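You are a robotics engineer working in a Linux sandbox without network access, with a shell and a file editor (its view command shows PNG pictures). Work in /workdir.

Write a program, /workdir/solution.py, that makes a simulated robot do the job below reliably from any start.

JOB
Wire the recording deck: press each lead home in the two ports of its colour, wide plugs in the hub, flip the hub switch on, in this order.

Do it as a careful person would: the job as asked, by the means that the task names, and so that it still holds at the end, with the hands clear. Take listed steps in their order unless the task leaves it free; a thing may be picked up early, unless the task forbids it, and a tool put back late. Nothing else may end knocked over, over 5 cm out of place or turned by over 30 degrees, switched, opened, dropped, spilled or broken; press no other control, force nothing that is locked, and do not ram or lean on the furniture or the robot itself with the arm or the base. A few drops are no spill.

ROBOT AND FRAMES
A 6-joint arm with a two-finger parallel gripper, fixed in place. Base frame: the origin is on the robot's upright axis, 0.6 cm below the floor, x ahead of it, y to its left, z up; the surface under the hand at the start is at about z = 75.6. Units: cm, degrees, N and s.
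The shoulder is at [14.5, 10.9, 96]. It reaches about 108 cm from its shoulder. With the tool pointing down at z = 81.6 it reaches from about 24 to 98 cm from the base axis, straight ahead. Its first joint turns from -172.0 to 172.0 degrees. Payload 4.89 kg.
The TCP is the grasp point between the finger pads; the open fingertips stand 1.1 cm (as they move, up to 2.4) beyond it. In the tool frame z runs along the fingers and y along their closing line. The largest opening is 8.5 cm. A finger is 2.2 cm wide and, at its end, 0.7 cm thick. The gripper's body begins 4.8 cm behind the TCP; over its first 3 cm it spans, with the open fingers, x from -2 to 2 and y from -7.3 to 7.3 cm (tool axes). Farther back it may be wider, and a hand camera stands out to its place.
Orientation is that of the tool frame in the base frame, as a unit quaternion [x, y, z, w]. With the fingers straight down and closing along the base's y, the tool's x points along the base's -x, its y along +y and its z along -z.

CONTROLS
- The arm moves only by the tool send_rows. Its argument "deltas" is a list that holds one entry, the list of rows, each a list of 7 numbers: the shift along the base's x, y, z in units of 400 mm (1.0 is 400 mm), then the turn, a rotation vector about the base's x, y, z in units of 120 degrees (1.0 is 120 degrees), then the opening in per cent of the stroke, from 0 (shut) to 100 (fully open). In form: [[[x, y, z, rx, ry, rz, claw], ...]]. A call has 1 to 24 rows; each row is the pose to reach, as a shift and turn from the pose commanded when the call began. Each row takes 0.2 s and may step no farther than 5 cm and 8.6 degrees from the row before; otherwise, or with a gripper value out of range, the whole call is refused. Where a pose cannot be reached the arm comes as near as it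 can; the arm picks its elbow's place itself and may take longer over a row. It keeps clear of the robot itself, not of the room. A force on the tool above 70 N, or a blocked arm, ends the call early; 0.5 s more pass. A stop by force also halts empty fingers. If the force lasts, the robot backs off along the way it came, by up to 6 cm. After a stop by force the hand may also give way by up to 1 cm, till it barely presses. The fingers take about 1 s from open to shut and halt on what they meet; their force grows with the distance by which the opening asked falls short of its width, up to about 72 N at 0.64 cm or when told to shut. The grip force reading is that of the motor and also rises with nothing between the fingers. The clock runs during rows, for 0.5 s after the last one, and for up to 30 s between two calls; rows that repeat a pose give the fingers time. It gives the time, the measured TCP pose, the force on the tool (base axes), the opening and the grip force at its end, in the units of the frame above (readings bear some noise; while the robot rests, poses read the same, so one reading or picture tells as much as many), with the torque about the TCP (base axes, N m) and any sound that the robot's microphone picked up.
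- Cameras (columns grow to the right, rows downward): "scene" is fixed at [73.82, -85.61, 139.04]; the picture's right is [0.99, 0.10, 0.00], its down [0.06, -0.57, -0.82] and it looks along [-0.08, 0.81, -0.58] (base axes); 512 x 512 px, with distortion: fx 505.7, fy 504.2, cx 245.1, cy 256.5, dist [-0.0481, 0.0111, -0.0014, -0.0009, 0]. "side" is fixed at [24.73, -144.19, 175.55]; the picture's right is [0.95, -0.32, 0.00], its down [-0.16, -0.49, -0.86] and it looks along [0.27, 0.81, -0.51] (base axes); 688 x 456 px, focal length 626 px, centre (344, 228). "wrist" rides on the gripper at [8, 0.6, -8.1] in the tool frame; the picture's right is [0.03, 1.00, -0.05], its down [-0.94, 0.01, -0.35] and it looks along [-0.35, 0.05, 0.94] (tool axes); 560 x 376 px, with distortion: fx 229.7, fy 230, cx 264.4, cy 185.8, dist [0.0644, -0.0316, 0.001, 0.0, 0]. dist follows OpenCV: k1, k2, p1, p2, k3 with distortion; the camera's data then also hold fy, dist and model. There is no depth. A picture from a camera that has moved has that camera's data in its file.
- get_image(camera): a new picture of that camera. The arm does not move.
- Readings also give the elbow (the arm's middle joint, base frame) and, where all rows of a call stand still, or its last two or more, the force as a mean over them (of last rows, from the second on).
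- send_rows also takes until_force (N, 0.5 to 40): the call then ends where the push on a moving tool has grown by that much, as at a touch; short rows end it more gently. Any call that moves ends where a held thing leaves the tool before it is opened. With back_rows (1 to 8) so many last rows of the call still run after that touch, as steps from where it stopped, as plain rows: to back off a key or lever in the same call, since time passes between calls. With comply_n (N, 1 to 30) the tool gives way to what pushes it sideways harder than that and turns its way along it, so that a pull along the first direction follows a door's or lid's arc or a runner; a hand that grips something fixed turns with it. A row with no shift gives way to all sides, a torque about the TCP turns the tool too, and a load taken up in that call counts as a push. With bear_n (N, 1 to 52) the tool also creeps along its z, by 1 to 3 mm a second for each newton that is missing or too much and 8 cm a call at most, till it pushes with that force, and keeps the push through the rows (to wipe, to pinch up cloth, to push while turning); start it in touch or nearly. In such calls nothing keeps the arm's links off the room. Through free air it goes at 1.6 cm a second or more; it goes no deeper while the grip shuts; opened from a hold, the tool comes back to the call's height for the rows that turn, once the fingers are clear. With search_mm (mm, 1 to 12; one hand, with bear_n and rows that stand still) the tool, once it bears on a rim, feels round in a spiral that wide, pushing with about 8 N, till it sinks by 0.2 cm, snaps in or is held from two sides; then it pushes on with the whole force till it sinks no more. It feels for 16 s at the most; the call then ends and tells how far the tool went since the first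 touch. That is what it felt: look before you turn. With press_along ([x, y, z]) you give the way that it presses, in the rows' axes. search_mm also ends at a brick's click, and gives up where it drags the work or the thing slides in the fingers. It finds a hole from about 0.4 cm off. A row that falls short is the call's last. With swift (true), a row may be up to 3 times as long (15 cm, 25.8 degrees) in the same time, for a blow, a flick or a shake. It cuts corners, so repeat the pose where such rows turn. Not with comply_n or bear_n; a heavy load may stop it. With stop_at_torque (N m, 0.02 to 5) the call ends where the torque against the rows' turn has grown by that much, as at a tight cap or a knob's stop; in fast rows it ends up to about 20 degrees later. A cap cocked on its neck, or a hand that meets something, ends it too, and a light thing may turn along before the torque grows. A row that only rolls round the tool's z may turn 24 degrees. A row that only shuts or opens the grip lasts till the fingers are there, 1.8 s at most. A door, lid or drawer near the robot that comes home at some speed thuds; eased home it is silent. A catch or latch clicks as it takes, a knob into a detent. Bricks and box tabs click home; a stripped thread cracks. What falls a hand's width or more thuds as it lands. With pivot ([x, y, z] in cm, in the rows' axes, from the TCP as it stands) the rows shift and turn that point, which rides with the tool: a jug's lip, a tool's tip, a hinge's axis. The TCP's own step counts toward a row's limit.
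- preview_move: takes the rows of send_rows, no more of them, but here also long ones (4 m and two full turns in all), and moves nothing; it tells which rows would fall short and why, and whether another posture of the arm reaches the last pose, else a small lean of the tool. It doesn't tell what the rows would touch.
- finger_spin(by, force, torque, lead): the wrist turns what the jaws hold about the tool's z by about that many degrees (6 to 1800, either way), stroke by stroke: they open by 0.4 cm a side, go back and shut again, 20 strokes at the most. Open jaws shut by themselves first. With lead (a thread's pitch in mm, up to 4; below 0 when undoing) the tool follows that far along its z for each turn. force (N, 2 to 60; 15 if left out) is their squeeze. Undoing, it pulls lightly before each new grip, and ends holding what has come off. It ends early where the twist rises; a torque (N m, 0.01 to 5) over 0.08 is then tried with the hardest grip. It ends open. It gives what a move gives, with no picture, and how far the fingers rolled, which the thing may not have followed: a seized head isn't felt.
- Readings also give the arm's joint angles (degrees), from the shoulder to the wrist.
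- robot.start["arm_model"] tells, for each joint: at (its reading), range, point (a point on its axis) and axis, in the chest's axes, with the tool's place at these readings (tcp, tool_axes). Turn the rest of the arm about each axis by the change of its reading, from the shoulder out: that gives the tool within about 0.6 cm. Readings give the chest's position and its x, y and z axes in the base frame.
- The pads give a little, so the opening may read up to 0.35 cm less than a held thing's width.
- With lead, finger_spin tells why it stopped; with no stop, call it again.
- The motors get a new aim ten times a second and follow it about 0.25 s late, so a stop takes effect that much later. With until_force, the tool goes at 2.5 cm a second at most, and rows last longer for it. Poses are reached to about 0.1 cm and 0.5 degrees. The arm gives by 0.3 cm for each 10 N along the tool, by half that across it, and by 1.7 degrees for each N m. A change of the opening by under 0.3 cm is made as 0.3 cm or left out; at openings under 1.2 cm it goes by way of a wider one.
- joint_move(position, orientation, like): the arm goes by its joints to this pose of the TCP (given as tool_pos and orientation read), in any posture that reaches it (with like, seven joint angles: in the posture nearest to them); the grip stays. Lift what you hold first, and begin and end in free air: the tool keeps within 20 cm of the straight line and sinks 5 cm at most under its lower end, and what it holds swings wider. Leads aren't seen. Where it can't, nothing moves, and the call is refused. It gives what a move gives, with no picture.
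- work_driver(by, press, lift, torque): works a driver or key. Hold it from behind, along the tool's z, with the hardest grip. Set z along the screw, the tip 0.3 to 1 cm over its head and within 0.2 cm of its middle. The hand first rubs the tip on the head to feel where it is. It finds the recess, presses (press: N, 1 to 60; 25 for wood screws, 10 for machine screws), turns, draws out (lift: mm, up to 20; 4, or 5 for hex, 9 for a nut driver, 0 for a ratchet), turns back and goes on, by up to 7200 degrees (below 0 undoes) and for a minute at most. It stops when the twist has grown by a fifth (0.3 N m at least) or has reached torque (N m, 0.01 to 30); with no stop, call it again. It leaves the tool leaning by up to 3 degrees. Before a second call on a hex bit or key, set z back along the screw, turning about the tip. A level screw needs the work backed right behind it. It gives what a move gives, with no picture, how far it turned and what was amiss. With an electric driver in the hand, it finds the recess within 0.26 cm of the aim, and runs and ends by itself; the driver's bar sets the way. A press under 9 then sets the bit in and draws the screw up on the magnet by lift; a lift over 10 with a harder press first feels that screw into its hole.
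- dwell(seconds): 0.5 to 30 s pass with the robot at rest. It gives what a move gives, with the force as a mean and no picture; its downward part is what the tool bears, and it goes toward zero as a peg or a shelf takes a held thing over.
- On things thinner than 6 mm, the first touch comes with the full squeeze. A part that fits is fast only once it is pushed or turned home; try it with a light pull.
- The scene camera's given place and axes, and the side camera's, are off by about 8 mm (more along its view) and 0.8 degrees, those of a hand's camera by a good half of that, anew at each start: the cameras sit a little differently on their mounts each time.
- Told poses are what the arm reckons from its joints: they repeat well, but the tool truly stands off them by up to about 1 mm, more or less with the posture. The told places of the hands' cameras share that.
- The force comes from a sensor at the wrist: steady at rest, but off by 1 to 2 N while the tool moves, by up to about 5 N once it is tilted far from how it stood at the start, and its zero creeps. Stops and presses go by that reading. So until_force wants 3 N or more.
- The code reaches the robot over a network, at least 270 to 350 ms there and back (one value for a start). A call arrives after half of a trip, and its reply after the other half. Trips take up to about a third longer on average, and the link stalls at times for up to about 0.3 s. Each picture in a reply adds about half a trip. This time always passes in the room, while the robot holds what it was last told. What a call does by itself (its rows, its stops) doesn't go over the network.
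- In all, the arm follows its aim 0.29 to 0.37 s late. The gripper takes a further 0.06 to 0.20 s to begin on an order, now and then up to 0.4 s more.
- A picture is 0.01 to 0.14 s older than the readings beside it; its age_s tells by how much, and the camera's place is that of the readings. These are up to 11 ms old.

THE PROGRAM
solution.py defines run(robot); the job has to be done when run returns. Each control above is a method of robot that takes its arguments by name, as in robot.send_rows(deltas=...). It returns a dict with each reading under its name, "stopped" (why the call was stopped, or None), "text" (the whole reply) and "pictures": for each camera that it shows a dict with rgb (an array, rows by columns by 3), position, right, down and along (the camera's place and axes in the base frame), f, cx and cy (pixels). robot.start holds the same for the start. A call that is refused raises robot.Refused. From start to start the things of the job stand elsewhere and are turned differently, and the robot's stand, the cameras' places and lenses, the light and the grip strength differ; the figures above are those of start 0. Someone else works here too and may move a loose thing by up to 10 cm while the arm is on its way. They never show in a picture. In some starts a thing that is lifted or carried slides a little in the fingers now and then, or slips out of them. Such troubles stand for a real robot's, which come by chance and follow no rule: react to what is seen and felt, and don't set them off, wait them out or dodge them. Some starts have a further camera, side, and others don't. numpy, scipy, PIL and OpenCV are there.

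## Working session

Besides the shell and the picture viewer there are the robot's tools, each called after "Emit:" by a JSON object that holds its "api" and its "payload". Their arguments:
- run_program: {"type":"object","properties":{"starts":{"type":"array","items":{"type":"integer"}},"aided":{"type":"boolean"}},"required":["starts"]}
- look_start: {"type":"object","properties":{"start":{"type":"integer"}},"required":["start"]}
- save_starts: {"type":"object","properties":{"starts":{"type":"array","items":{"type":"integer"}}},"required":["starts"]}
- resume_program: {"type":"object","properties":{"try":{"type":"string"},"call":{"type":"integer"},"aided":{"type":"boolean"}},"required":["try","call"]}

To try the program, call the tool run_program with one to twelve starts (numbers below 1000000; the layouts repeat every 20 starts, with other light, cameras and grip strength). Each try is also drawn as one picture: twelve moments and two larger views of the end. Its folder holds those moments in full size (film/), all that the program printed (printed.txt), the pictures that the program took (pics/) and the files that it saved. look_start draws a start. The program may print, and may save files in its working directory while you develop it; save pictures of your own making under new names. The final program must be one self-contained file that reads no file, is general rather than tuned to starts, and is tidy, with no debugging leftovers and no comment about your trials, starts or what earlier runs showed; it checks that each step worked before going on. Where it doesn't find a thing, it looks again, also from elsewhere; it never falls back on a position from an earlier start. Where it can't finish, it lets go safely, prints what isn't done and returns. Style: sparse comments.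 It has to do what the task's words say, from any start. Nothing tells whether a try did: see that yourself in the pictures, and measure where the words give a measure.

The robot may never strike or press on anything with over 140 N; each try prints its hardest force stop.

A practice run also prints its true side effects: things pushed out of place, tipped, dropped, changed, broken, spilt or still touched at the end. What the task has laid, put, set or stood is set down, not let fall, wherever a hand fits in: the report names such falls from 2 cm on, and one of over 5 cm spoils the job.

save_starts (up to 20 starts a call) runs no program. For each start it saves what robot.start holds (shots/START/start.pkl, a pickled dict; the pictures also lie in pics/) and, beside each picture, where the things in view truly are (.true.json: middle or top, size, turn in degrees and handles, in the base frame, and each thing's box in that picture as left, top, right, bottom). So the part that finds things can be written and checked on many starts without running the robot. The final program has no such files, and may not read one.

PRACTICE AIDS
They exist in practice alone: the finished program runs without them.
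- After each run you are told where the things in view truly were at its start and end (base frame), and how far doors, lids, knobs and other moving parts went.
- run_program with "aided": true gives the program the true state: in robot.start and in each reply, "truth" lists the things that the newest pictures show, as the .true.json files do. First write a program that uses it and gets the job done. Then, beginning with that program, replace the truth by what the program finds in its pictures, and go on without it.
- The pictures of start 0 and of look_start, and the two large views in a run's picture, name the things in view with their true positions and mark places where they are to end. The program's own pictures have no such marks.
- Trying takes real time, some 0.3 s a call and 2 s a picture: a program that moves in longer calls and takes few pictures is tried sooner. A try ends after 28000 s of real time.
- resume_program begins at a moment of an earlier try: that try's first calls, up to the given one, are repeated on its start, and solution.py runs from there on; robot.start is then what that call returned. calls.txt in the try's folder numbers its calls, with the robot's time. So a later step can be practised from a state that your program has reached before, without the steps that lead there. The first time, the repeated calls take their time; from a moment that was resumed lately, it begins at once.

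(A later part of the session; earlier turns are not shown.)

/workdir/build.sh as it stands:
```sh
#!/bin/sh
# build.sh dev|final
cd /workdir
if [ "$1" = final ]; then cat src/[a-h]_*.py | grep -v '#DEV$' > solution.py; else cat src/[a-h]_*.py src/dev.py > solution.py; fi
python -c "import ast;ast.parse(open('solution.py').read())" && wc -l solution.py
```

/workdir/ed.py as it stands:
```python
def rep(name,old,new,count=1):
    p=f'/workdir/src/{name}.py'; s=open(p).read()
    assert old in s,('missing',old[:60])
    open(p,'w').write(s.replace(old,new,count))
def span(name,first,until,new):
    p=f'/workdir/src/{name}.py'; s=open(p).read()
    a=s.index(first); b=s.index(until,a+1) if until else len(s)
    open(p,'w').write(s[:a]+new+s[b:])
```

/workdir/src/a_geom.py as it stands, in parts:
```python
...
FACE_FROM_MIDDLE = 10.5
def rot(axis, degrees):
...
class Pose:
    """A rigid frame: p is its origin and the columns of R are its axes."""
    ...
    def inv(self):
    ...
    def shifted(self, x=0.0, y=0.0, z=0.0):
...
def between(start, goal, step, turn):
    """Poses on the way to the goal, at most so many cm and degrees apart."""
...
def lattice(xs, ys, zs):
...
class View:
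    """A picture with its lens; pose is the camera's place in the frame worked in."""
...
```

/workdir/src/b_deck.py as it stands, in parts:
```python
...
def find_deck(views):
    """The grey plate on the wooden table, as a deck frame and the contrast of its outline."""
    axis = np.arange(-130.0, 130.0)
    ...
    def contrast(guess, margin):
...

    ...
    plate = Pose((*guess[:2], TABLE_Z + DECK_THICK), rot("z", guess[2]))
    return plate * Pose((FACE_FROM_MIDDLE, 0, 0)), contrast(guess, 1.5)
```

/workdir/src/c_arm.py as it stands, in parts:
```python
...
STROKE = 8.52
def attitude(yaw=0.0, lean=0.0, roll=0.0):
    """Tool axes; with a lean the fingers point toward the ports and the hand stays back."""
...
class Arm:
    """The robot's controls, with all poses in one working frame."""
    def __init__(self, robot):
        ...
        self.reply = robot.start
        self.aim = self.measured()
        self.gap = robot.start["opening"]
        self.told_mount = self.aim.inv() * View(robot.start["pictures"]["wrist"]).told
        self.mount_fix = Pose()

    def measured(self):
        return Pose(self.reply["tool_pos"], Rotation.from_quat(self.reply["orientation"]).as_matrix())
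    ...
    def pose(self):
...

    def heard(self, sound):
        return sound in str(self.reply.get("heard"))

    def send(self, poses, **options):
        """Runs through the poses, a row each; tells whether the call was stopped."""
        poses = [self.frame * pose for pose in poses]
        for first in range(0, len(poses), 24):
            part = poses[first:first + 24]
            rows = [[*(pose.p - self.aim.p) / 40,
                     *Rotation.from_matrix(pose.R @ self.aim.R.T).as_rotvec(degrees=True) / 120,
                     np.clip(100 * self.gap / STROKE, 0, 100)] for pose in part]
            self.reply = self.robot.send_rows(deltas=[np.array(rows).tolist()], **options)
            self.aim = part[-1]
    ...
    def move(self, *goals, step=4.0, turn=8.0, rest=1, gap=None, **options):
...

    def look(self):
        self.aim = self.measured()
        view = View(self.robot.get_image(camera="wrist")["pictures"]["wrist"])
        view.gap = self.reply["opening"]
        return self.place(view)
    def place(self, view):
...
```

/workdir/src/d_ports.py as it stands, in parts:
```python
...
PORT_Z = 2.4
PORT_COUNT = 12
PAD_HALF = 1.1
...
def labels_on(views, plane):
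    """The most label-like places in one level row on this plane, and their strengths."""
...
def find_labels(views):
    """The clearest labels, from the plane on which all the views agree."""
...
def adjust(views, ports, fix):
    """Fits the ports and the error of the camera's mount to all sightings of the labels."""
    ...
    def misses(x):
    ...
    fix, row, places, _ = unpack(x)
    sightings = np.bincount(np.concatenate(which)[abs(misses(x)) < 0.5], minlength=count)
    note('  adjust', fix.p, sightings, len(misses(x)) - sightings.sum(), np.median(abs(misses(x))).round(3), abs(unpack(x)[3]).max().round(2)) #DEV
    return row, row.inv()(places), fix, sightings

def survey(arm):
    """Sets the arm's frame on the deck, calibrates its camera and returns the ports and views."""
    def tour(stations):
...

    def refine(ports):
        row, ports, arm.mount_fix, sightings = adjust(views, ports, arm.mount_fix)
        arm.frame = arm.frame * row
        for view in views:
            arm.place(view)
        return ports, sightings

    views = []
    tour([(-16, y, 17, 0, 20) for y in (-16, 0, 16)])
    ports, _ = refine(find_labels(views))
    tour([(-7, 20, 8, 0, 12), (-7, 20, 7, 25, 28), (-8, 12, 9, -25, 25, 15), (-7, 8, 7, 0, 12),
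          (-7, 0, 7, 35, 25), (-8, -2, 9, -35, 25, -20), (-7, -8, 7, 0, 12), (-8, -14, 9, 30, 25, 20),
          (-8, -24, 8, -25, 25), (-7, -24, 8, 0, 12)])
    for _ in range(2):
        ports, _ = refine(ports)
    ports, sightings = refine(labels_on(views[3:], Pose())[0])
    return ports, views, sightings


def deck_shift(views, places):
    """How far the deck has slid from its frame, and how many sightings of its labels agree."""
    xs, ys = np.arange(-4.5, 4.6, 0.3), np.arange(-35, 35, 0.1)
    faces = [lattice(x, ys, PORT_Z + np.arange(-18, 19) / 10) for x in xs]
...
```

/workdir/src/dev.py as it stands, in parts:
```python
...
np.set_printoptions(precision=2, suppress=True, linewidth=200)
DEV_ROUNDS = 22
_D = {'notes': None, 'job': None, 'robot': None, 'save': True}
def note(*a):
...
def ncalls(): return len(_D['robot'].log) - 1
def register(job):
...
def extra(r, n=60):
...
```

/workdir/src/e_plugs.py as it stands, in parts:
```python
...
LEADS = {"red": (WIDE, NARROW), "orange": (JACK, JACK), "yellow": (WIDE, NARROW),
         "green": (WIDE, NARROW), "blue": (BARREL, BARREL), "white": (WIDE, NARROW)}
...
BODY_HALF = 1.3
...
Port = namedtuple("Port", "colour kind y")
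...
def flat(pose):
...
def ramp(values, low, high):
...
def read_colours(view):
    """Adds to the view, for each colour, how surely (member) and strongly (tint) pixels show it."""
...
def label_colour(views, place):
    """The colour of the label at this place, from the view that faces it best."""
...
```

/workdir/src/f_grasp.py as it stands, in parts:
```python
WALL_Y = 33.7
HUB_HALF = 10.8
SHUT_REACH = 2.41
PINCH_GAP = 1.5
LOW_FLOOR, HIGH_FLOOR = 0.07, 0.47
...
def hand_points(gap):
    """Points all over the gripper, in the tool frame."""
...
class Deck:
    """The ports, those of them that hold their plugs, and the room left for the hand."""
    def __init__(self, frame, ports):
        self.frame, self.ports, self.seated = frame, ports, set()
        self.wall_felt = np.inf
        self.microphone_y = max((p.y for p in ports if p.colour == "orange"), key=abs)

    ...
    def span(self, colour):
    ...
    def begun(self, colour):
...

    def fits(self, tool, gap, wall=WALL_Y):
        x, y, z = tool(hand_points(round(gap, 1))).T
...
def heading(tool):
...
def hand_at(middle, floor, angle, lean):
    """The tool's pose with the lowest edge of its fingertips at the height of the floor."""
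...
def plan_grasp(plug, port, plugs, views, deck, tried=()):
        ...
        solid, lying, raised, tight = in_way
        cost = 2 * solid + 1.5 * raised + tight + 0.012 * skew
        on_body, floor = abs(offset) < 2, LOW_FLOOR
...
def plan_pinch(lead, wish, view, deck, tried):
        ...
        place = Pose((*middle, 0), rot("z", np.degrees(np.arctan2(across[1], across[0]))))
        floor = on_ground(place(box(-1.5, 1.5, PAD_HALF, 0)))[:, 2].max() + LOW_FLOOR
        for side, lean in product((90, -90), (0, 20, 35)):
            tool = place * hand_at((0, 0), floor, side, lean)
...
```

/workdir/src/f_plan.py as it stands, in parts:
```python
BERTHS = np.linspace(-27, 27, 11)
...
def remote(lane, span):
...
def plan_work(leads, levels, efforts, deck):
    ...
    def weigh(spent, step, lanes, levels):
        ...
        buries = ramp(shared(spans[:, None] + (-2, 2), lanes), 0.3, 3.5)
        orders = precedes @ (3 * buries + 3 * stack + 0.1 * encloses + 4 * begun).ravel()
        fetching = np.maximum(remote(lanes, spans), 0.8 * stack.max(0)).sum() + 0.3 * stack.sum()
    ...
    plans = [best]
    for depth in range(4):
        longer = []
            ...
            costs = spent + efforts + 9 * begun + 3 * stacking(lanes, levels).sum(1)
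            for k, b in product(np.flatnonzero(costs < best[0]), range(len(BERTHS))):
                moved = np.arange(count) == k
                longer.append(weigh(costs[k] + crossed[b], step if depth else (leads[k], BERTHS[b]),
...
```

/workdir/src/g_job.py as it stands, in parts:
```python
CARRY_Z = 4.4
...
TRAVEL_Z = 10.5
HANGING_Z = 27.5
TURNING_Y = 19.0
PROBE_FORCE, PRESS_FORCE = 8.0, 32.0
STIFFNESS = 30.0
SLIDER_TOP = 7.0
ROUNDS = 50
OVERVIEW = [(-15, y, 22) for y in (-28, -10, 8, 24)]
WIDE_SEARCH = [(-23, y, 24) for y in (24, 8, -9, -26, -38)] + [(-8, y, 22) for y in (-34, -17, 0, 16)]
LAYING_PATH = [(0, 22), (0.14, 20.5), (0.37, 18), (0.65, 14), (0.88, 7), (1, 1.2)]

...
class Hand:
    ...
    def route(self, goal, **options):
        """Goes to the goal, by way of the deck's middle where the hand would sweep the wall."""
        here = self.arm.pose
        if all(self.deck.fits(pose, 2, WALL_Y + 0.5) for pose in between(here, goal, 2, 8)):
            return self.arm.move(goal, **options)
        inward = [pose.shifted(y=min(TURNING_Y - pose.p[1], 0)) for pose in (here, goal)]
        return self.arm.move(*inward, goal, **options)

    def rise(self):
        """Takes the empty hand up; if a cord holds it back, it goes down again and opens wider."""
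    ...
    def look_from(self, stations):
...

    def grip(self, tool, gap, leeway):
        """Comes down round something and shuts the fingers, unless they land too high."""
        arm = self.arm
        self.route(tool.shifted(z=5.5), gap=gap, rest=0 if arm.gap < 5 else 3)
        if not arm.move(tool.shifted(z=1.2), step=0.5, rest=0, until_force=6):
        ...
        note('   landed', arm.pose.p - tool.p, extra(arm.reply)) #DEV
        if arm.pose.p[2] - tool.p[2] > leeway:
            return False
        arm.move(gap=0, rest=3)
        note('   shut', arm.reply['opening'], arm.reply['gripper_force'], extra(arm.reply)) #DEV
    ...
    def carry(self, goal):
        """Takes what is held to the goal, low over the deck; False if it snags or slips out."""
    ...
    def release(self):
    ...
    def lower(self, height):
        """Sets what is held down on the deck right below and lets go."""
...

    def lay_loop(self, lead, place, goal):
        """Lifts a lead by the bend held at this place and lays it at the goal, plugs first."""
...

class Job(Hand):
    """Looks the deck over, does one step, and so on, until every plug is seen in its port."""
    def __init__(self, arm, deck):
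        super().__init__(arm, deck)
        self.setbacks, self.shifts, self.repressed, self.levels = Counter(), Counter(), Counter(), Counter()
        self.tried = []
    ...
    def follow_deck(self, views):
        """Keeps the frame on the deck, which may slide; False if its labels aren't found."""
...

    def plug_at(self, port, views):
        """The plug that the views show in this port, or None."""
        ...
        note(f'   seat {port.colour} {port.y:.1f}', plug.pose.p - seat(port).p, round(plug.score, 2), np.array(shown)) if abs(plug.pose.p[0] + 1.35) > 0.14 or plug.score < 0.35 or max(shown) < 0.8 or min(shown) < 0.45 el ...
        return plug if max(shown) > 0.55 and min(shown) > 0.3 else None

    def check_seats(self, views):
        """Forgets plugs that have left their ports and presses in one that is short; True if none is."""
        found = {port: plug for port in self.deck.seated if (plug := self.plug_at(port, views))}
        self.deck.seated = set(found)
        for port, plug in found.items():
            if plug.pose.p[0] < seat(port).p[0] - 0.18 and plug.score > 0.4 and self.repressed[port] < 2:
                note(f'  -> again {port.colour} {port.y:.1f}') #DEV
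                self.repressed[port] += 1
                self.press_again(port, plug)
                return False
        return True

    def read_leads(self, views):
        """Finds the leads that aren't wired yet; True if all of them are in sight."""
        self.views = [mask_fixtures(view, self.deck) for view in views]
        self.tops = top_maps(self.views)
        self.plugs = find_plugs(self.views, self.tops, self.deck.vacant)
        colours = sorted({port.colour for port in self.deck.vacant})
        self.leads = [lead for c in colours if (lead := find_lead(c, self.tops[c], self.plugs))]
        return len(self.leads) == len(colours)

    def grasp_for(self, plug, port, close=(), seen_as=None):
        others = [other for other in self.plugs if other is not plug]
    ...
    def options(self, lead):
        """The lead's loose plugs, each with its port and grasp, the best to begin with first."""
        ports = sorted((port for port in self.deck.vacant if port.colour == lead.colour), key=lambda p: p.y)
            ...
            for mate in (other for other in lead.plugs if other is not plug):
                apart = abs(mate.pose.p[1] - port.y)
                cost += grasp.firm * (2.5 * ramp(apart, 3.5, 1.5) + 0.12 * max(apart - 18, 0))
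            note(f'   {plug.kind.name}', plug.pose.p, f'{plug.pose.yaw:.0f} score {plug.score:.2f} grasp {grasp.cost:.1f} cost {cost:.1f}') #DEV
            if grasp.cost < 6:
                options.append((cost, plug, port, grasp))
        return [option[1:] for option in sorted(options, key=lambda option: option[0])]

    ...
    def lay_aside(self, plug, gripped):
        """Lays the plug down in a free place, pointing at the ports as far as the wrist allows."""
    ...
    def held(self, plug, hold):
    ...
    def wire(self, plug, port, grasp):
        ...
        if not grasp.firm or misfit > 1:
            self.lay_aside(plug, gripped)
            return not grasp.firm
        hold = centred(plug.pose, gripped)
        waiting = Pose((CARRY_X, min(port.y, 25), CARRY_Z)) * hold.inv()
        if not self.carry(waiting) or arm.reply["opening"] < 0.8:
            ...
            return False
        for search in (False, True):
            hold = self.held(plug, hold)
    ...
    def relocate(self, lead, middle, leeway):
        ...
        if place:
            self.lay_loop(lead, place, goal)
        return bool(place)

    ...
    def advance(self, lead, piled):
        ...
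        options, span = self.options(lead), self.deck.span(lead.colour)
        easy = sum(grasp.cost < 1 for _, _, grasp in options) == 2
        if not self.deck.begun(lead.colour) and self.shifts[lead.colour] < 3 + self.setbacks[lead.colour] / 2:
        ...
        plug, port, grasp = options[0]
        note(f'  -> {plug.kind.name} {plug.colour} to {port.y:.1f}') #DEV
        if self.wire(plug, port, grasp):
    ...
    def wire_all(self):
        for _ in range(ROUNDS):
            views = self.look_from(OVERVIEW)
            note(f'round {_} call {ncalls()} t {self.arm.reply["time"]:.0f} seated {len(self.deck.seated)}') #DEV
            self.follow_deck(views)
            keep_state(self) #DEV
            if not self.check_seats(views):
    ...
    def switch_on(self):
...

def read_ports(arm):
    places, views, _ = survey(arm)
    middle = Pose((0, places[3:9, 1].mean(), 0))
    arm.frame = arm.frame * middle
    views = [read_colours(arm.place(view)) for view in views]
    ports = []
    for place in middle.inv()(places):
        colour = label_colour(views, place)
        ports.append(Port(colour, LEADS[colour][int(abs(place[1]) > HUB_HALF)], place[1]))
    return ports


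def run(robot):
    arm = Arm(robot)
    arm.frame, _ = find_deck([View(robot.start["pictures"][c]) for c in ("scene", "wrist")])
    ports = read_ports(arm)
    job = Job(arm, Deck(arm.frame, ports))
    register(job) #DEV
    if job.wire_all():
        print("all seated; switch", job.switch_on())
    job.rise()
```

View /workdir/tmp/a.png

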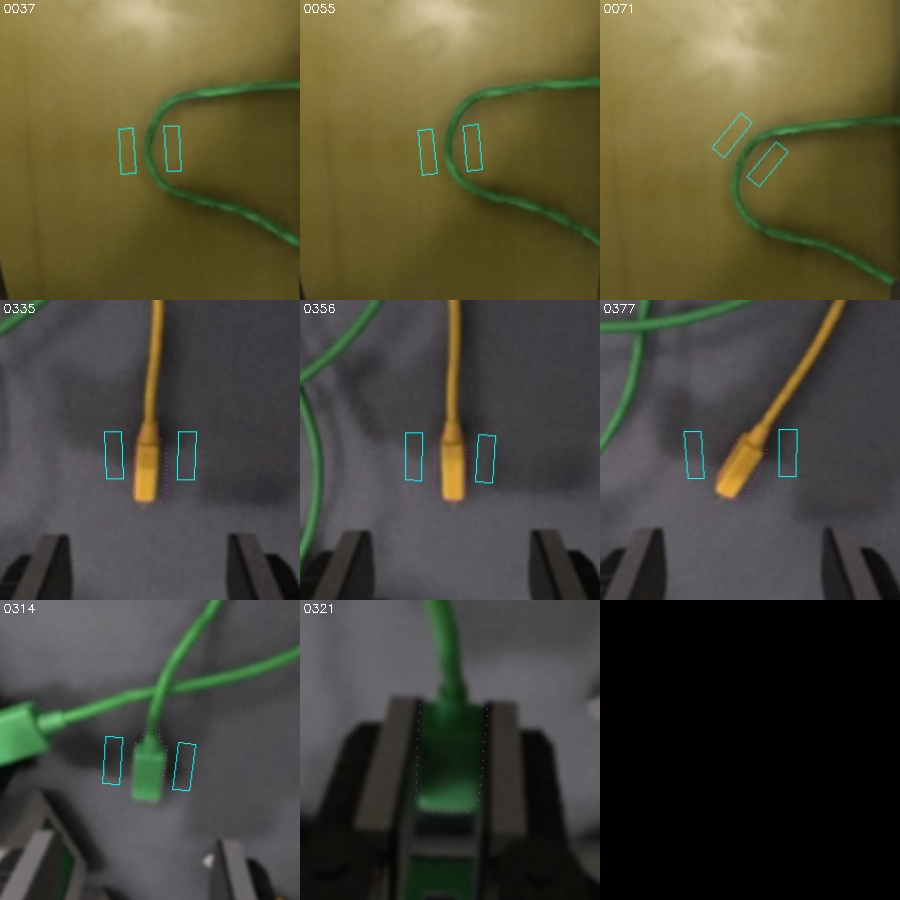

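```bash
cd /workdir && python - <<'EOF'
from ed import *
rep('c_arm','''        self.mount_fix = Pose()
''','''        self.mount_fix = Pose()
        self.latched = 0
''')
rep('c_arm','''    def heard(self, sound):
        return sound in str(self.reply.get("heard"))
''','''    def heard(self, sound):
        return sound in str(self.reply.get("heard"))

    def listen(self, reply):
        """Counts the plugs that are fast: each snaps as it goes home and pops as it comes loose."""
        sounds = str(reply.get("heard"))
        self.latched += sounds.count("snap") - sounds.count("pop")
        return reply
''')
rep('c_arm','self.reply = self.robot.send_rows(deltas=[np.array(rows).tolist()], **options)','self.reply = self.listen(self.robot.send_rows(deltas=[np.array(rows).tolist()], **options))')
rep('c_arm','''        view = View(self.robot.get_image(camera="wrist")["pictures"]["wrist"])
''','''        view = self.picture("wrist")
''')
rep('c_arm','''    def look(self):''','''    def picture(self, camera):
        return View(self.listen(self.robot.get_image(camera=camera))["pictures"][camera])

    def look(self):''')

span('g_job','    def lay_loop(','class Job(','''    def lay_loop(self, lead, place, goal, flip):
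        """Lifts a lead by the bend held at this place and lays it at the goal, plugs first."""
        arm, gripped = self.arm, self.arm.pose
        hold = Pose(R=rot("z", 180 * flip)) * place.inv() * gripped
        top = gripped.shifted(*(lead.ends.mean(0) - place.p)[:2] / 2, HANGING_Z - gripped.p[2])
        top.p[1] = min(top.p[1], max(gripped.p[1], TURNING_Y))
        if arm.move(top, step=2, rest=0, until_force=7) and np.linalg.norm(arm.force) > 3:
            note('   snagged', arm.pose.p, arm.force, extra(arm.reply)) #DEV
            arm.move(gripped.shifted(z=2), step=1)
        else:
            note('   up', arm.reply['opening'], arm.force, 'flip', flip, extra(arm.reply)) #DEV
            while goal[1] > 0 and not self.deck.fits(Pose(goal) * hold, PINCH_GAP):
                goal = goal - (0, 0.5, 0)
            path = [Pose((LAYING_X + share * (goal[0] - LAYING_X), goal[1], z)) * hold for share, z in LAYING_PATH]
            arm.move(top, step=1.5, rest=0)
            self.route(path[0].shifted(x=-4), step=2.2, rest=0)
            arm.move(path[0], step=0.8, rest=4)
            arm.move(*path[1:], step=1.3, rest=0)
        self.lower(gripped.p[2] + 0.2)

    def roll_over(self, plug, gripped, first_side):
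        """Tilts a plug that lies on its side past its balance and lets it go."""
        for side in (first_side, -first_side):
            axis = flat(plug.pose)
            tilted = axis.shifted(z=1.35) * Pose(R=rot("x", 50 * side)) * axis.inv() * gripped
            if self.deck.fits(tilted, 2, WALL_Y - 8):
                self.arm.move(gripped.shifted(z=1.6), tilted.shifted(z=0.4), tilted, step=0.4, turn=4, until_force=7)
                self.arm.move(self.arm.pose.shifted(z=0.4), gap=self.arm.reply["opening"] + 1, rest=4)
                self.arm.move(self.arm.pose * Pose((0, 0, -4)), step=0.5, rest=0)
                note('   rolled', side, self.arm.force) #DEV
                return
        self.carry(gripped.shifted(-1, -4 * np.sign(gripped.p[1]), CARRY_Z - 1))
        self.lower(gripped.p[2])

    def push(self, home, tip):
        """Pushes step by step, and harder only once the tip is in; True if the plug has entered."""
        arm = self.arm
        enough = -0.35 if self.deck.slid > 1 else 0.03
        depth = max(arm.pose.p[0] - home.p[0] + 0.1, 0.15 - tip)
        for _ in range(14):
            stopped = arm.move(home.shifted(x=depth), step=0.2, rest=2)
            reached, force = arm.pose.p[0] - home.p[0], -arm.force[0]
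            note(f'      {depth:.2f}', arm.pose.p - home.p, arm.force, arm.reply['opening'], extra(arm.reply)) #DEV
            if arm.heard("snap") or force > PRESS_FORCE or reached > (enough if force > PROBE_FORCE else 0.7):
                break
            if stopped or (force > PROBE_FORCE and reached < 0.22 - tip):
                return False
            depth += np.clip(0.25 - reached, 0.2, 0.35)
        return True

    def press(self, port, hold, search):
        """Brings the held plug before its port and pushes it in; True if it has entered."""
        arm, deck, width = self.arm, self.deck, 2 * port.kind.half_width
        for _ in range(3):
            entry = deck.entry(port, hold, width)
            if not entry:
                return False
            home = entry * hold.inv()
            before = home.shifted(x=-port.kind.tip - 0.4)
            above = before.shifted(x=-0.3, z=max(arm.pose.p[2] - before.p[2], 0))
            if not arm.move(above, before, step=0.5, until_force=5):
                break
            note('   blocked', arm.pose.p - before.p, arm.force, extra(arm.reply)) #DEV
            flank = arm.pose(hand_points(round(width, 1)))[:, 1].max()
            if flank > WALL_Y - 1.5 and arm.pose.p[1] < before.p[1] - 0.05:
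                deck.wall_felt = flank - 0.2
        else:
            return False
        if search:
            arm.move(rest=3, bear_n=9, search_mm=6, press_along=arm.frame.R[:, 0].tolist())
            arm.aim = arm.measured()
            note('   search', arm.pose.p - home.p, arm.force, arm.reply['opening'], extra(arm.reply, 100)) #DEV
            if arm.heard("snap"):
                return True
            home = home.shifted(0, *(arm.pose.p - home.p)[1:])
        return self.push(home, port.kind.tip)

    def lever(self, port, middle):
        """Presses home a plug that lies between the open fingers, its middle at this x.

        The fingers tip forward against its shoulders while their ends pin the light deck down."""
        arm = self.arm
        edge = Pose((-PAD_HALF, 0, SHUT_REACH))

        def stance(x, z, lean=0.0):
            return Pose((x, port.y, z), attitude(0, lean)) * edge.inv()

        behind = middle - BODY_HALF - 0.7
        arm.move(stance(behind, PORT_Z - 0.5), step=0.4, until_force=7)
        arm.move(gap=SLEEVE_GAP, rest=4)
        arm.move(stance(behind, 1.3), step=0.3, until_force=6)
        if arm.move(stance(behind + 1.5, 1.3), step=0.1, until_force=4):
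            x = (arm.pose * edge).p[0] - 0.12
            arm.move(stance(x, 1.3))
            arm.move(stance(x, -0.3), step=0.2, until_force=6)
            floor = (arm.pose * edge).p[2]
            for lean in range(0, -19, -3):
                if lean < -10 and not self.deck.fits(stance(x, floor, lean), SLEEVE_GAP, np.inf):
                    break
                arm.move(stance(x, floor - 0.9, lean), step=0.2, turn=1.5, rest=2)
                note(f'      lever {lean}', (arm.pose * edge).p - (0, port.y, 0), arm.force, extra(arm.reply)) #DEV
                if arm.heard("snap") or arm.force[0] < -PRESS_FORCE:
                    break
            arm.move(stance(x - 0.3, floor + 0.3), step=0.3, turn=4, rest=0)
        self.release()

    def seated_grip(self, port, plug):
        """The tool's pose round the body of a plug that sits in its port."""
        return Pose((plug.pose.p[0], port.y, PORT_Z)) * hand_at((-0.45, 0), -0.45, 0, 8)

    def press_again(self, port, plug):
        if self.descend(self.seated_grip(port, plug), 2 * port.kind.half_width + 0.8, 0.3):
            self.lever(port, plug.pose.p[0])

    def withdraw(self, port, plug):
        """Takes a plug that won't go home out of its port and lays it down in front of it."""
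        tool = self.seated_grip(port, plug)
        if self.grip(tool, 2 * port.kind.half_width + 0.8, 0.3):
            self.arm.move(tool.shifted(x=-2), tool.shifted(x=-7, y=min(24 - port.y, 0)), step=0.3, until_force=30)
            self.lower(tool.p[2] - PORT_Z + 0.5)


''')
rep('g_job','''    def grip(self, tool, gap, leeway):
        """Comes down round something and shuts the fingers, unless they land too high."""
        arm = self.arm
''','''    def descend(self, tool, gap, leeway):
        """Brings the open fingers down round something; False if they land too high."""
        arm = self.arm
''')
rep('g_job','''        if arm.pose.p[2] - tool.p[2] > leeway:
            return False
        arm.move(gap=0, rest=3)''','''        return arm.pose.p[2] - tool.p[2] < leeway

    def grip(self, tool, gap, leeway):
        arm = self.arm
        if not self.descend(tool, gap, leeway):
            return False
        arm.move(gap=0, rest=3)''')
rep('g_job','''PROBE_FORCE, PRESS_FORCE = 8.0, 32.0
STIFFNESS = 30.0
''','''PROBE_FORCE, PRESS_FORCE = 8.0, 26.0
SLEEVE_GAP = 0.8
''')
rep('g_job','HANGING_Z = 27.5','HANGING_Z = 28.0')
rep('g_job','''LAYING_PATH = [(0, 22),''','''LAYING_X = -4.5
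LAYING_PATH = [(0, HANGING_Z - SHUT_REACH), (0, 22),''')
rep('g_job','''        if all(self.deck.fits(pose, 2, WALL_Y + 0.5) for pose in between(here, goal, 2, 8)):
            return self.arm.move(goal, **options)
        inward = [pose.shifted(y=min(TURNING_Y - pose.p[1], 0)) for pose in (here, goal)]
        return self.arm.move(*inward, goal, **options)
''','''        turn = heading(goal) - heading(here)
        if abs(turn) < 150 and all(self.deck.fits(pose, 2, WALL_Y + 0.5) for pose in between(here, goal, 2, 8)):
            return self.arm.move(goal, **options)
        first, last = (pose.shifted(y=min(TURNING_Y - pose.p[1], 0)) for pose in (here, goal))
        halfway = Pose((first.p + last.p) / 2, attitude(heading(here) + turn / 2))
        return self.arm.move(first, halfway, last, goal, **options)
''')
rep('f_grasp','''        self.wall_felt = np.inf
''','''        self.wall_felt, self.slid = np.inf, 0.0
''')
rep('f_grasp','''[:, 2].max() + LOW_FLOOR
''','''[:, 2].max() * 1.1 - 0.03
''')
rep('f_grasp','cost = 2 * solid + 1.5 * raised + tight','cost = 2 * solid + 3.2 * raised + tight')
EOF
grep -n "wrist = " -B3 -A3 src/f_grasp.py
```

```text
53-        for port in self.seated:
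54-            blocked |= (x > -3.7) & (z < 3.1) & (abs(y - port.y) < port.kind.half_width + 0.15)
55-        place = self.frame(tool.p)
56:        wrist = heading(tool) + wrap(self.frame.yaw - np.degrees(np.arctan2(place[1], place[0])) + 12)
57-        return abs(wrist) < 160 and not blocked.any()
58-
59-    def entry(self, port, hold, gap):
```

```bash
cd /workdir && python - <<'EOF'
from ed import *
rep('g_job','HANGING_Z = 28.0','HANGING_Z = 29.0')
span('g_job','''        self.setbacks, self.shifts, self.repressed''','    def plug_at(','''        self.setbacks, self.shifts, self.levels, self.doubts = Counter(), Counter(), Counter(), Counter()
        self.tried = []
        self.views, self.tops, self.plugs, self.leads = [], {}, [], []

    def overview(self):
        """Looks the deck over, and keeps the frame on it if it has slid."""
        arm, deck = self.arm, self.deck
        places = lattice(0, [port.y for port in deck.ports], PORT_Z)
        for attempt in range(4):
            views = self.look_from(OVERVIEW)
            shift, agreeing = deck_shift(views, places)
            slid = np.linalg.norm(shift(places) - places, axis=1).max()
            if agreeing >= 3:
                arm.frame = arm.frame * shift
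                deck.slid += slid * (slid > 0.15)
            elif attempt:
                locate(arm)
            deck.frame = arm.frame
            if agreeing >= 10 or (agreeing >= 5 and slid < 0.3):
                break
        return [read_colours(arm.place(view)) for view in views]

''')
span('g_job','    def check_seats(','    def read_leads(','''    def check_seats(self, views):
        """Forgets plugs that have left their ports, and sees to one that isn't fast; True if all are."""
        found = {port: plug for port in self.deck.seated if (plug := self.plug_at(port, views))}
        if self.arm.latched >= len(self.deck.seated):
            return True
        self.deck.seated = set(found)
        if self.arm.latched >= len(found):
            return True
        port = max(found, key=lambda p: self.doubts[p] + 0.02 * self.levels[p.colour] - found[p].pose.p[0])
        note(f'  -> again {port.colour} {port.y:.1f}', self.doubts[port]) #DEV
        if self.doubts[port] < -1:
            self.arm.latched = len(found)
        elif self.doubts[port] == UNHEARD - 1:
            self.withdraw(port, found[port])
        else:
            self.press_again(port, found[port])
        self.doubts[port] -= 1
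        if self.arm.latched >= len(found):
            self.doubts.clear()
        return False

''')
rep('g_job','''ROUNDS = 50
''','''ROUNDS = 60
UNHEARD = 4
''')
rep('g_job','''                apart = abs(mate.pose.p[1] - port.y)
                cost += grasp.firm * (2.5 * ramp(apart, 3.5, 1.5) + 0.12 * max(apart - 18, 0))
''','''                before, after = plug.pose.p[1] - mate.pose.p[1], port.y - mate.pose.p[1]
                cost += grasp.firm * (3 * ramp(abs(after), 3.5, 1.5) + 0.9 * (before * after < 0)
                                      + 0.12 * max(abs(after) - 18, 0))
''')
rep('g_job','''each with its port and grasp, the best to begin with first''','''each with a cost, its port and its grasp, the best first''')
rep('g_job','''        return [option[1:] for option in sorted(options, key=lambda option: option[0])]''','''        return sorted(options, key=lambda option: option[0])''')
rep('g_job','''            self.release()
            self.roll_over(plug)
''','''            self.roll_over(plug, gripped, (-1) ** self.setbacks[port])
''')
span('g_job','''        for search in (False, True):''','''        self.lay_aside(plug, gripped)
        return False

    def pinch''','''        latched = arm.latched
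        for search in (False, True):
            hold = self.held(plug, hold)
            if self.press(port, hold, search) or arm.move(arm.pose.shifted(x=-2.5), step=0.4, until_force=11):
                arm.move(arm.pose)
                self.release()
                if arm.latched <= latched:
                    self.lever(port, (arm.pose * hold).p[0])
                self.deck.seated.add(port)
                self.doubts[port] = UNHEARD * (arm.latched <= latched)
                return arm.latched > latched
            arm.move(waiting, step=1, rest=2)
''')
rep('g_job','''            self.lay_loop(lead, place, goal)
''','''            self.lay_loop(lead, place, goal, self.deck.crossed(lead, place))
''')
rep('f_grasp','''    def fits(self''','''    def crossed(self, lead, frame=Pose()):
        """Whether the lead's plugs lie in the other order than their ports, along this frame's y."""
        plugs = sorted(lead.plugs, key=lambda plug: frame.inv()(plug.pose.p)[1])
        ports = sorted((port for port in self.ports if port.colour == lead.colour), key=lambda port: port.y)
        return len(plugs) == 2 and plugs[0].kind != ports[0].kind

    def fits(self''')
span('g_job','''        easy = sum(grasp.cost < 1''','''        note(f'  -> {plug.kind.name}''','''        if not self.deck.begun(lead.colour) and self.shifts[lead.colour] < 4 + self.setbacks[lead.colour] / 2:
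            easy = sum(grasp.cost < 1 for *_, grasp in options) == 2
            awkward = bool(options) and options[0][0] > 1.8 and options[0][3].firm and self.deck.crossed(lead)
            if remote(lead.lane, span) > 0.5 or awkward or (piled and not easy and self.deck.open(span)):
                return self.relocate(lead, span.mean(), 8)
        if not options:
            return self.tug(lead)
        _, plug, port, grasp = options[0]
''')
rep('f_grasp','''    def crossed(self''','''    def open(self, span):
        return not any(span[0] < port.y < span[1] for port in self.seated)

    def crossed(self''')
rep('g_job','''            views = self.look_from(OVERVIEW)
            note(f'round {_} call {ncalls()} t {self.arm.reply["time"]:.0f} seated {len(self.deck.seated)}') #DEV
            self.follow_deck(views)
''','''            views = self.overview()
            note(f'round {_} call {ncalls()} t {self.arm.reply["time"]:.0f} seated {len(self.deck.seated)} latched {self.arm.latched} slid {self.deck.slid:.1f}') #DEV
''')
rep('f_plan','3 * buries + 3 * stack + 0.1 * encloses + 4 * begun','3 * buries + 3 * stack + 1.5 * encloses + 4 * begun')
rep('f_plan','for depth in range(4):','for depth in range(5):')
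rep('f_plan','''            for k, b in product(np.flatnonzero(costs < best[0]), range(len(BERTHS))):
''','''            for k, b in np.argwhere((costs[:, None] < best[0]) & (abs(lanes.mean(1)[:, None] - BERTHS) > 6)):
''')
span('g_job','def read_ports(',None,'''def read_ports(arm):
    """Surveys the deck from close by; its ports, or None unless all twelve are made out."""
    places, views = survey(arm)
    if len(places) != PORT_COUNT:
        return None
    middle = Pose((0, places[3:9, 1].mean(), 0))
    arm.frame = arm.frame * middle
    views = [read_colours(arm.place(view)) for view in views]
    ports = []
    for place in middle.inv()(places):
        colour = label_colour(views, place)
        ports.append(Port(colour, LEADS[colour][int(abs(place[1]) > HUB_HALF)], place[1]))
    return ports if len({(port.colour, abs(port.y) > HUB_HALF) for port in ports}) == PORT_COUNT else None


def locate(arm):
    """Sets the arm's frame on the deck and returns the ports, looking from elsewhere if need be."""
    for attempt, (y, z) in enumerate([(0, 0), (0, 36), (-12, 42), (10, 32)]):
        vantage = Pose((-10, y, z), attitude()) if attempt else arm.frame.inv() * arm.home
        arm.move(vantage, rest=2, gap=STROKE)
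        arm.frame = find_deck([arm.picture("scene"), arm.picture("wrist")])
        ports = read_ports(arm)
        if ports:
            return ports
        arm.mount_fix = Pose()
    raise LookupError("the deck's ports could not be made out")


def run(robot):
    arm = Arm(robot)
    ports = locate(arm)
    job = Job(arm, Deck(arm.frame, ports))
    register(job) #DEV
    if job.wire_all():
        print("all seated; switch", job.switch_on())
    job.rise()
''')
rep('c_arm','''        self.aim = self.measured()
        self.gap = robot''','''        self.aim = self.home = self.measured()
        self.gap = robot''')
rep('b_deck','''    return plate * Pose((FACE_FROM_MIDDLE, 0, 0)), contrast(guess, 1.5)''','''    return plate * Pose((FACE_FROM_MIDDLE, 0, 0))''')
rep('b_deck','''as a deck frame and the contrast of its outline.''','''as a rough deck frame.''')
span('d_ports','    def refine(ports):','def deck_shift','''    def refine(ports):
        if len(ports) < 4:
            return ports
        row, ports, arm.mount_fix = adjust(views, ports, arm.mount_fix)
        arm.frame = arm.frame * row
        for view in views:
            arm.place(view)
        return ports

    views = []
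    tour([(-16, y, 17, 0, 20) for y in (-16, 0, 16)])
    ports = refine(find_labels(views))
    if len(ports) < 4:
        return ports, views
    tour([(-7, 20, 8, 0, 12), (-7, 20, 7, 25, 28), (-8, 12, 9, -25, 25, 15), (-7, 8, 7, 0, 12),
          (-7, 0, 7, 35, 25), (-8, -2, 9, -35, 25, -20), (-7, -8, 7, 0, 12), (-8, -14, 9, 30, 25, 20),
          (-8, -24, 8, -25, 25), (-7, -24, 8, 0, 12)])
    refine(refine(ports))
    return refine(labels_on(views[3:], Pose())[0]), views


''')
rep('d_ports','''    sightings = np.bincount(np.concatenate(which)[abs(misses(x)) < 0.5], minlength=count)
''','''    sightings = np.bincount(np.concatenate(which)[abs(misses(x)) < 0.5], minlength=count) #DEV
''')
rep('d_ports','return row, row.inv()(places), fix, sightings','return row, row.inv()(places), fix')
rep('dev','DEV_ROUNDS = 22','DEV_ROUNDS = 28')
EOF
./build.sh dev; cat t10.py
```

```text
1763 solution.py
from rp import *
class Dry(Job):
    def relocate(s,lead,m,l): print('  RELOCATE',lead.colour,m,loop_place(lead.colour,m,l,s.tops)); return True
    def wire(s,*a): return True
    def tug(s,l): print('  TUG',l.colour); return True
for run in sys.argv[1:]:
    run,k=run.split(':'); print(run,k)
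    R,arm,deck,view,rounds=setup(run); c=rounds[int(k)]
    j=Dry(arm,deck); V=[view(i) for i in range(c-6,c+1,2)]; t0=time.time()
    C=pickle.load(open(f'runs/{run}/cal.pkl','rb'))
    if 'levels' in C: j.levels,j.shifts=map(Counter,C['levels'][c])
    j.follow_deck(V); t1=time.time(); j.read_leads(V); t2=time.time(); j.step(); print('  t',np.diff([t0,t1,t2,time.time()]))
```

```bash
cd /workdir && python - <<'EOF'
from ed import *
rep('g_job','''    for attempt, (y, z) in enumerate([(0, 0), (0, 36), (-12, 42), (10, 32)]):
        vantage = Pose((-10, y, z), attitude()) if attempt else arm.frame.inv() * arm.home
        arm.move(vantage, rest=2, gap=STROKE)
''','''    for offset in ((0, 0, 0), (0, -8, -6), (-6, 6, -3), (6, 0, 4)):
        arm.move(arm.frame.inv() * arm.home * Pose(offset), rest=2, gap=STROKE)
''')
span('g_job','''        found = {port: plug for port in self.deck.seated''','''        port = max(found''','''        found = {port: plug for port in self.deck.seated if (plug := self.plug_at(port, views))}
        self.deck.seated = set(found)
        self.arm.latched = min(self.arm.latched, len(found))
        if self.arm.latched == len(found):
            return True
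''')
rep('g_job','''        return plug if max(shown) > 0.55 and min(shown) > 0.3 else None''','''        return plug if np.mean(shown) > (0.2 if self.arm.latched >= len(self.deck.seated) else 0.5) else None''')
EOF
./build.sh dev; sed -i 's/j.follow_deck(V)/V=[read_colours(v) for v in V]/' t10.py; grep -h "   seat" runs/013_start{2,10}/notes.txt | awk '{print $2,$3,$(NF-1),$NF}' | sort | uniq -c | sort -k4 | head -12; for s in 0 1 2 3 5 6 8 10; do python t10.py 013_start$s:0 & done; wait
```

```text
1761 solution.py
      1 green 8.5 0.5 ]
      1 red 1.7 0.5 ]
      2 yellow 21.0 0.5 ]
      6 red 27.5 0.5 ]
      1 green 14.5 0.7 ]
      1 green 14.5 0.8 ]
      1 green 14.5 [0.82 0.82]
      1 green 14.5 [0.84 0.76]
      1 green 14.5 [0.84 0.79]
      1 green 14.5 [0.85 0.69]
      1 green 14.5 [0.86 0.65]
      1 green 14.5 [0.86 0.73]
013_start5 0
  plan 6.1 B[11,21]2>-27 G[-31,-21]2>5 O[-19,-11]2>-27 R[-9,0]2 W[-0,15]2>-16 Y[22,28]2
  RELOCATE green 27.0 [-25.   24.5   0. ]
  t [1.49 4.08 1.95]
013_start8 0
  plan 6.3 B[12,20]2>-27 G[-34,-20]2>11 O[-18,-13]2>-27 R[-11,4]2 W[2,12]2>-16 Y[18,27]2
  RELOCATE green 27.0 [-22.5  26.    0. ]
  t [1.5  3.83 2.41]
013_start10 0
  plan 6.1 B[8,22]2>-27 G[-39,-23]2>5 O[-21,-9]2>-27 R[-11,-2]2 W[-1,4]2>-16 Y[22,30]2
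  RELOCATE green 27.0 [-25.5  26.5   0. ]
  t [1.73 4.65 2.23]
013_start2 0
  plan 6.1 B[8,19]2>-27 G[-30,-20]2>11 O[-22,-13]2>-27 R[-11,3]2 W[2,7]2>-16 Y[20,29]2
  RELOCATE green 27.0 [-25.   26.5   0. ]
  t [1.5  5.64 1.96]
013_start0 0
  plan 6.6 B[11,15]2>-27 G[-29,-24]2>5 O[-18,-10]2 R[-13,0]2 W[1,8]2>-27 Y[23,35]2
  RELOCATE green 21.6 [-25.5  20.5   0. ]
  t [1.83 5.4  2.1 ]
013_start6 0
  plan 6.1 B[15,21]2>-27 G[-29,-23]2>5 O[-20,-10]2>-27 R[-12,-0]2 W[4,14]2>-16 Y[20,29]2
  RELOCATE green 27.0 [-23.5  26.5   0. ]
  t [1.75 6.29 1.53]
013_start1 0
  plan 5.2 B[8,17]2>-27 G[-29,-13]2>22 O[-19,-11]2>-27 R[-8,-2]2 W[-3,8]2>-16 Y[25,31]2
  RELOCATE green 21.6 [-25.5  21.    0. ]
  t [1.71 6.36 1.81]
013_start3 0
  plan 6.1 B[10,21]2>-27 G[-31,-20]2>5 O[-19,-10]1>-27 R[-8,-2]2 W[2,6]2>-16 Y[19,35]2
  RELOCATE green 27.0 [-22.5  26.5   0. ]
  t [1.68 6.82 1.58]
```

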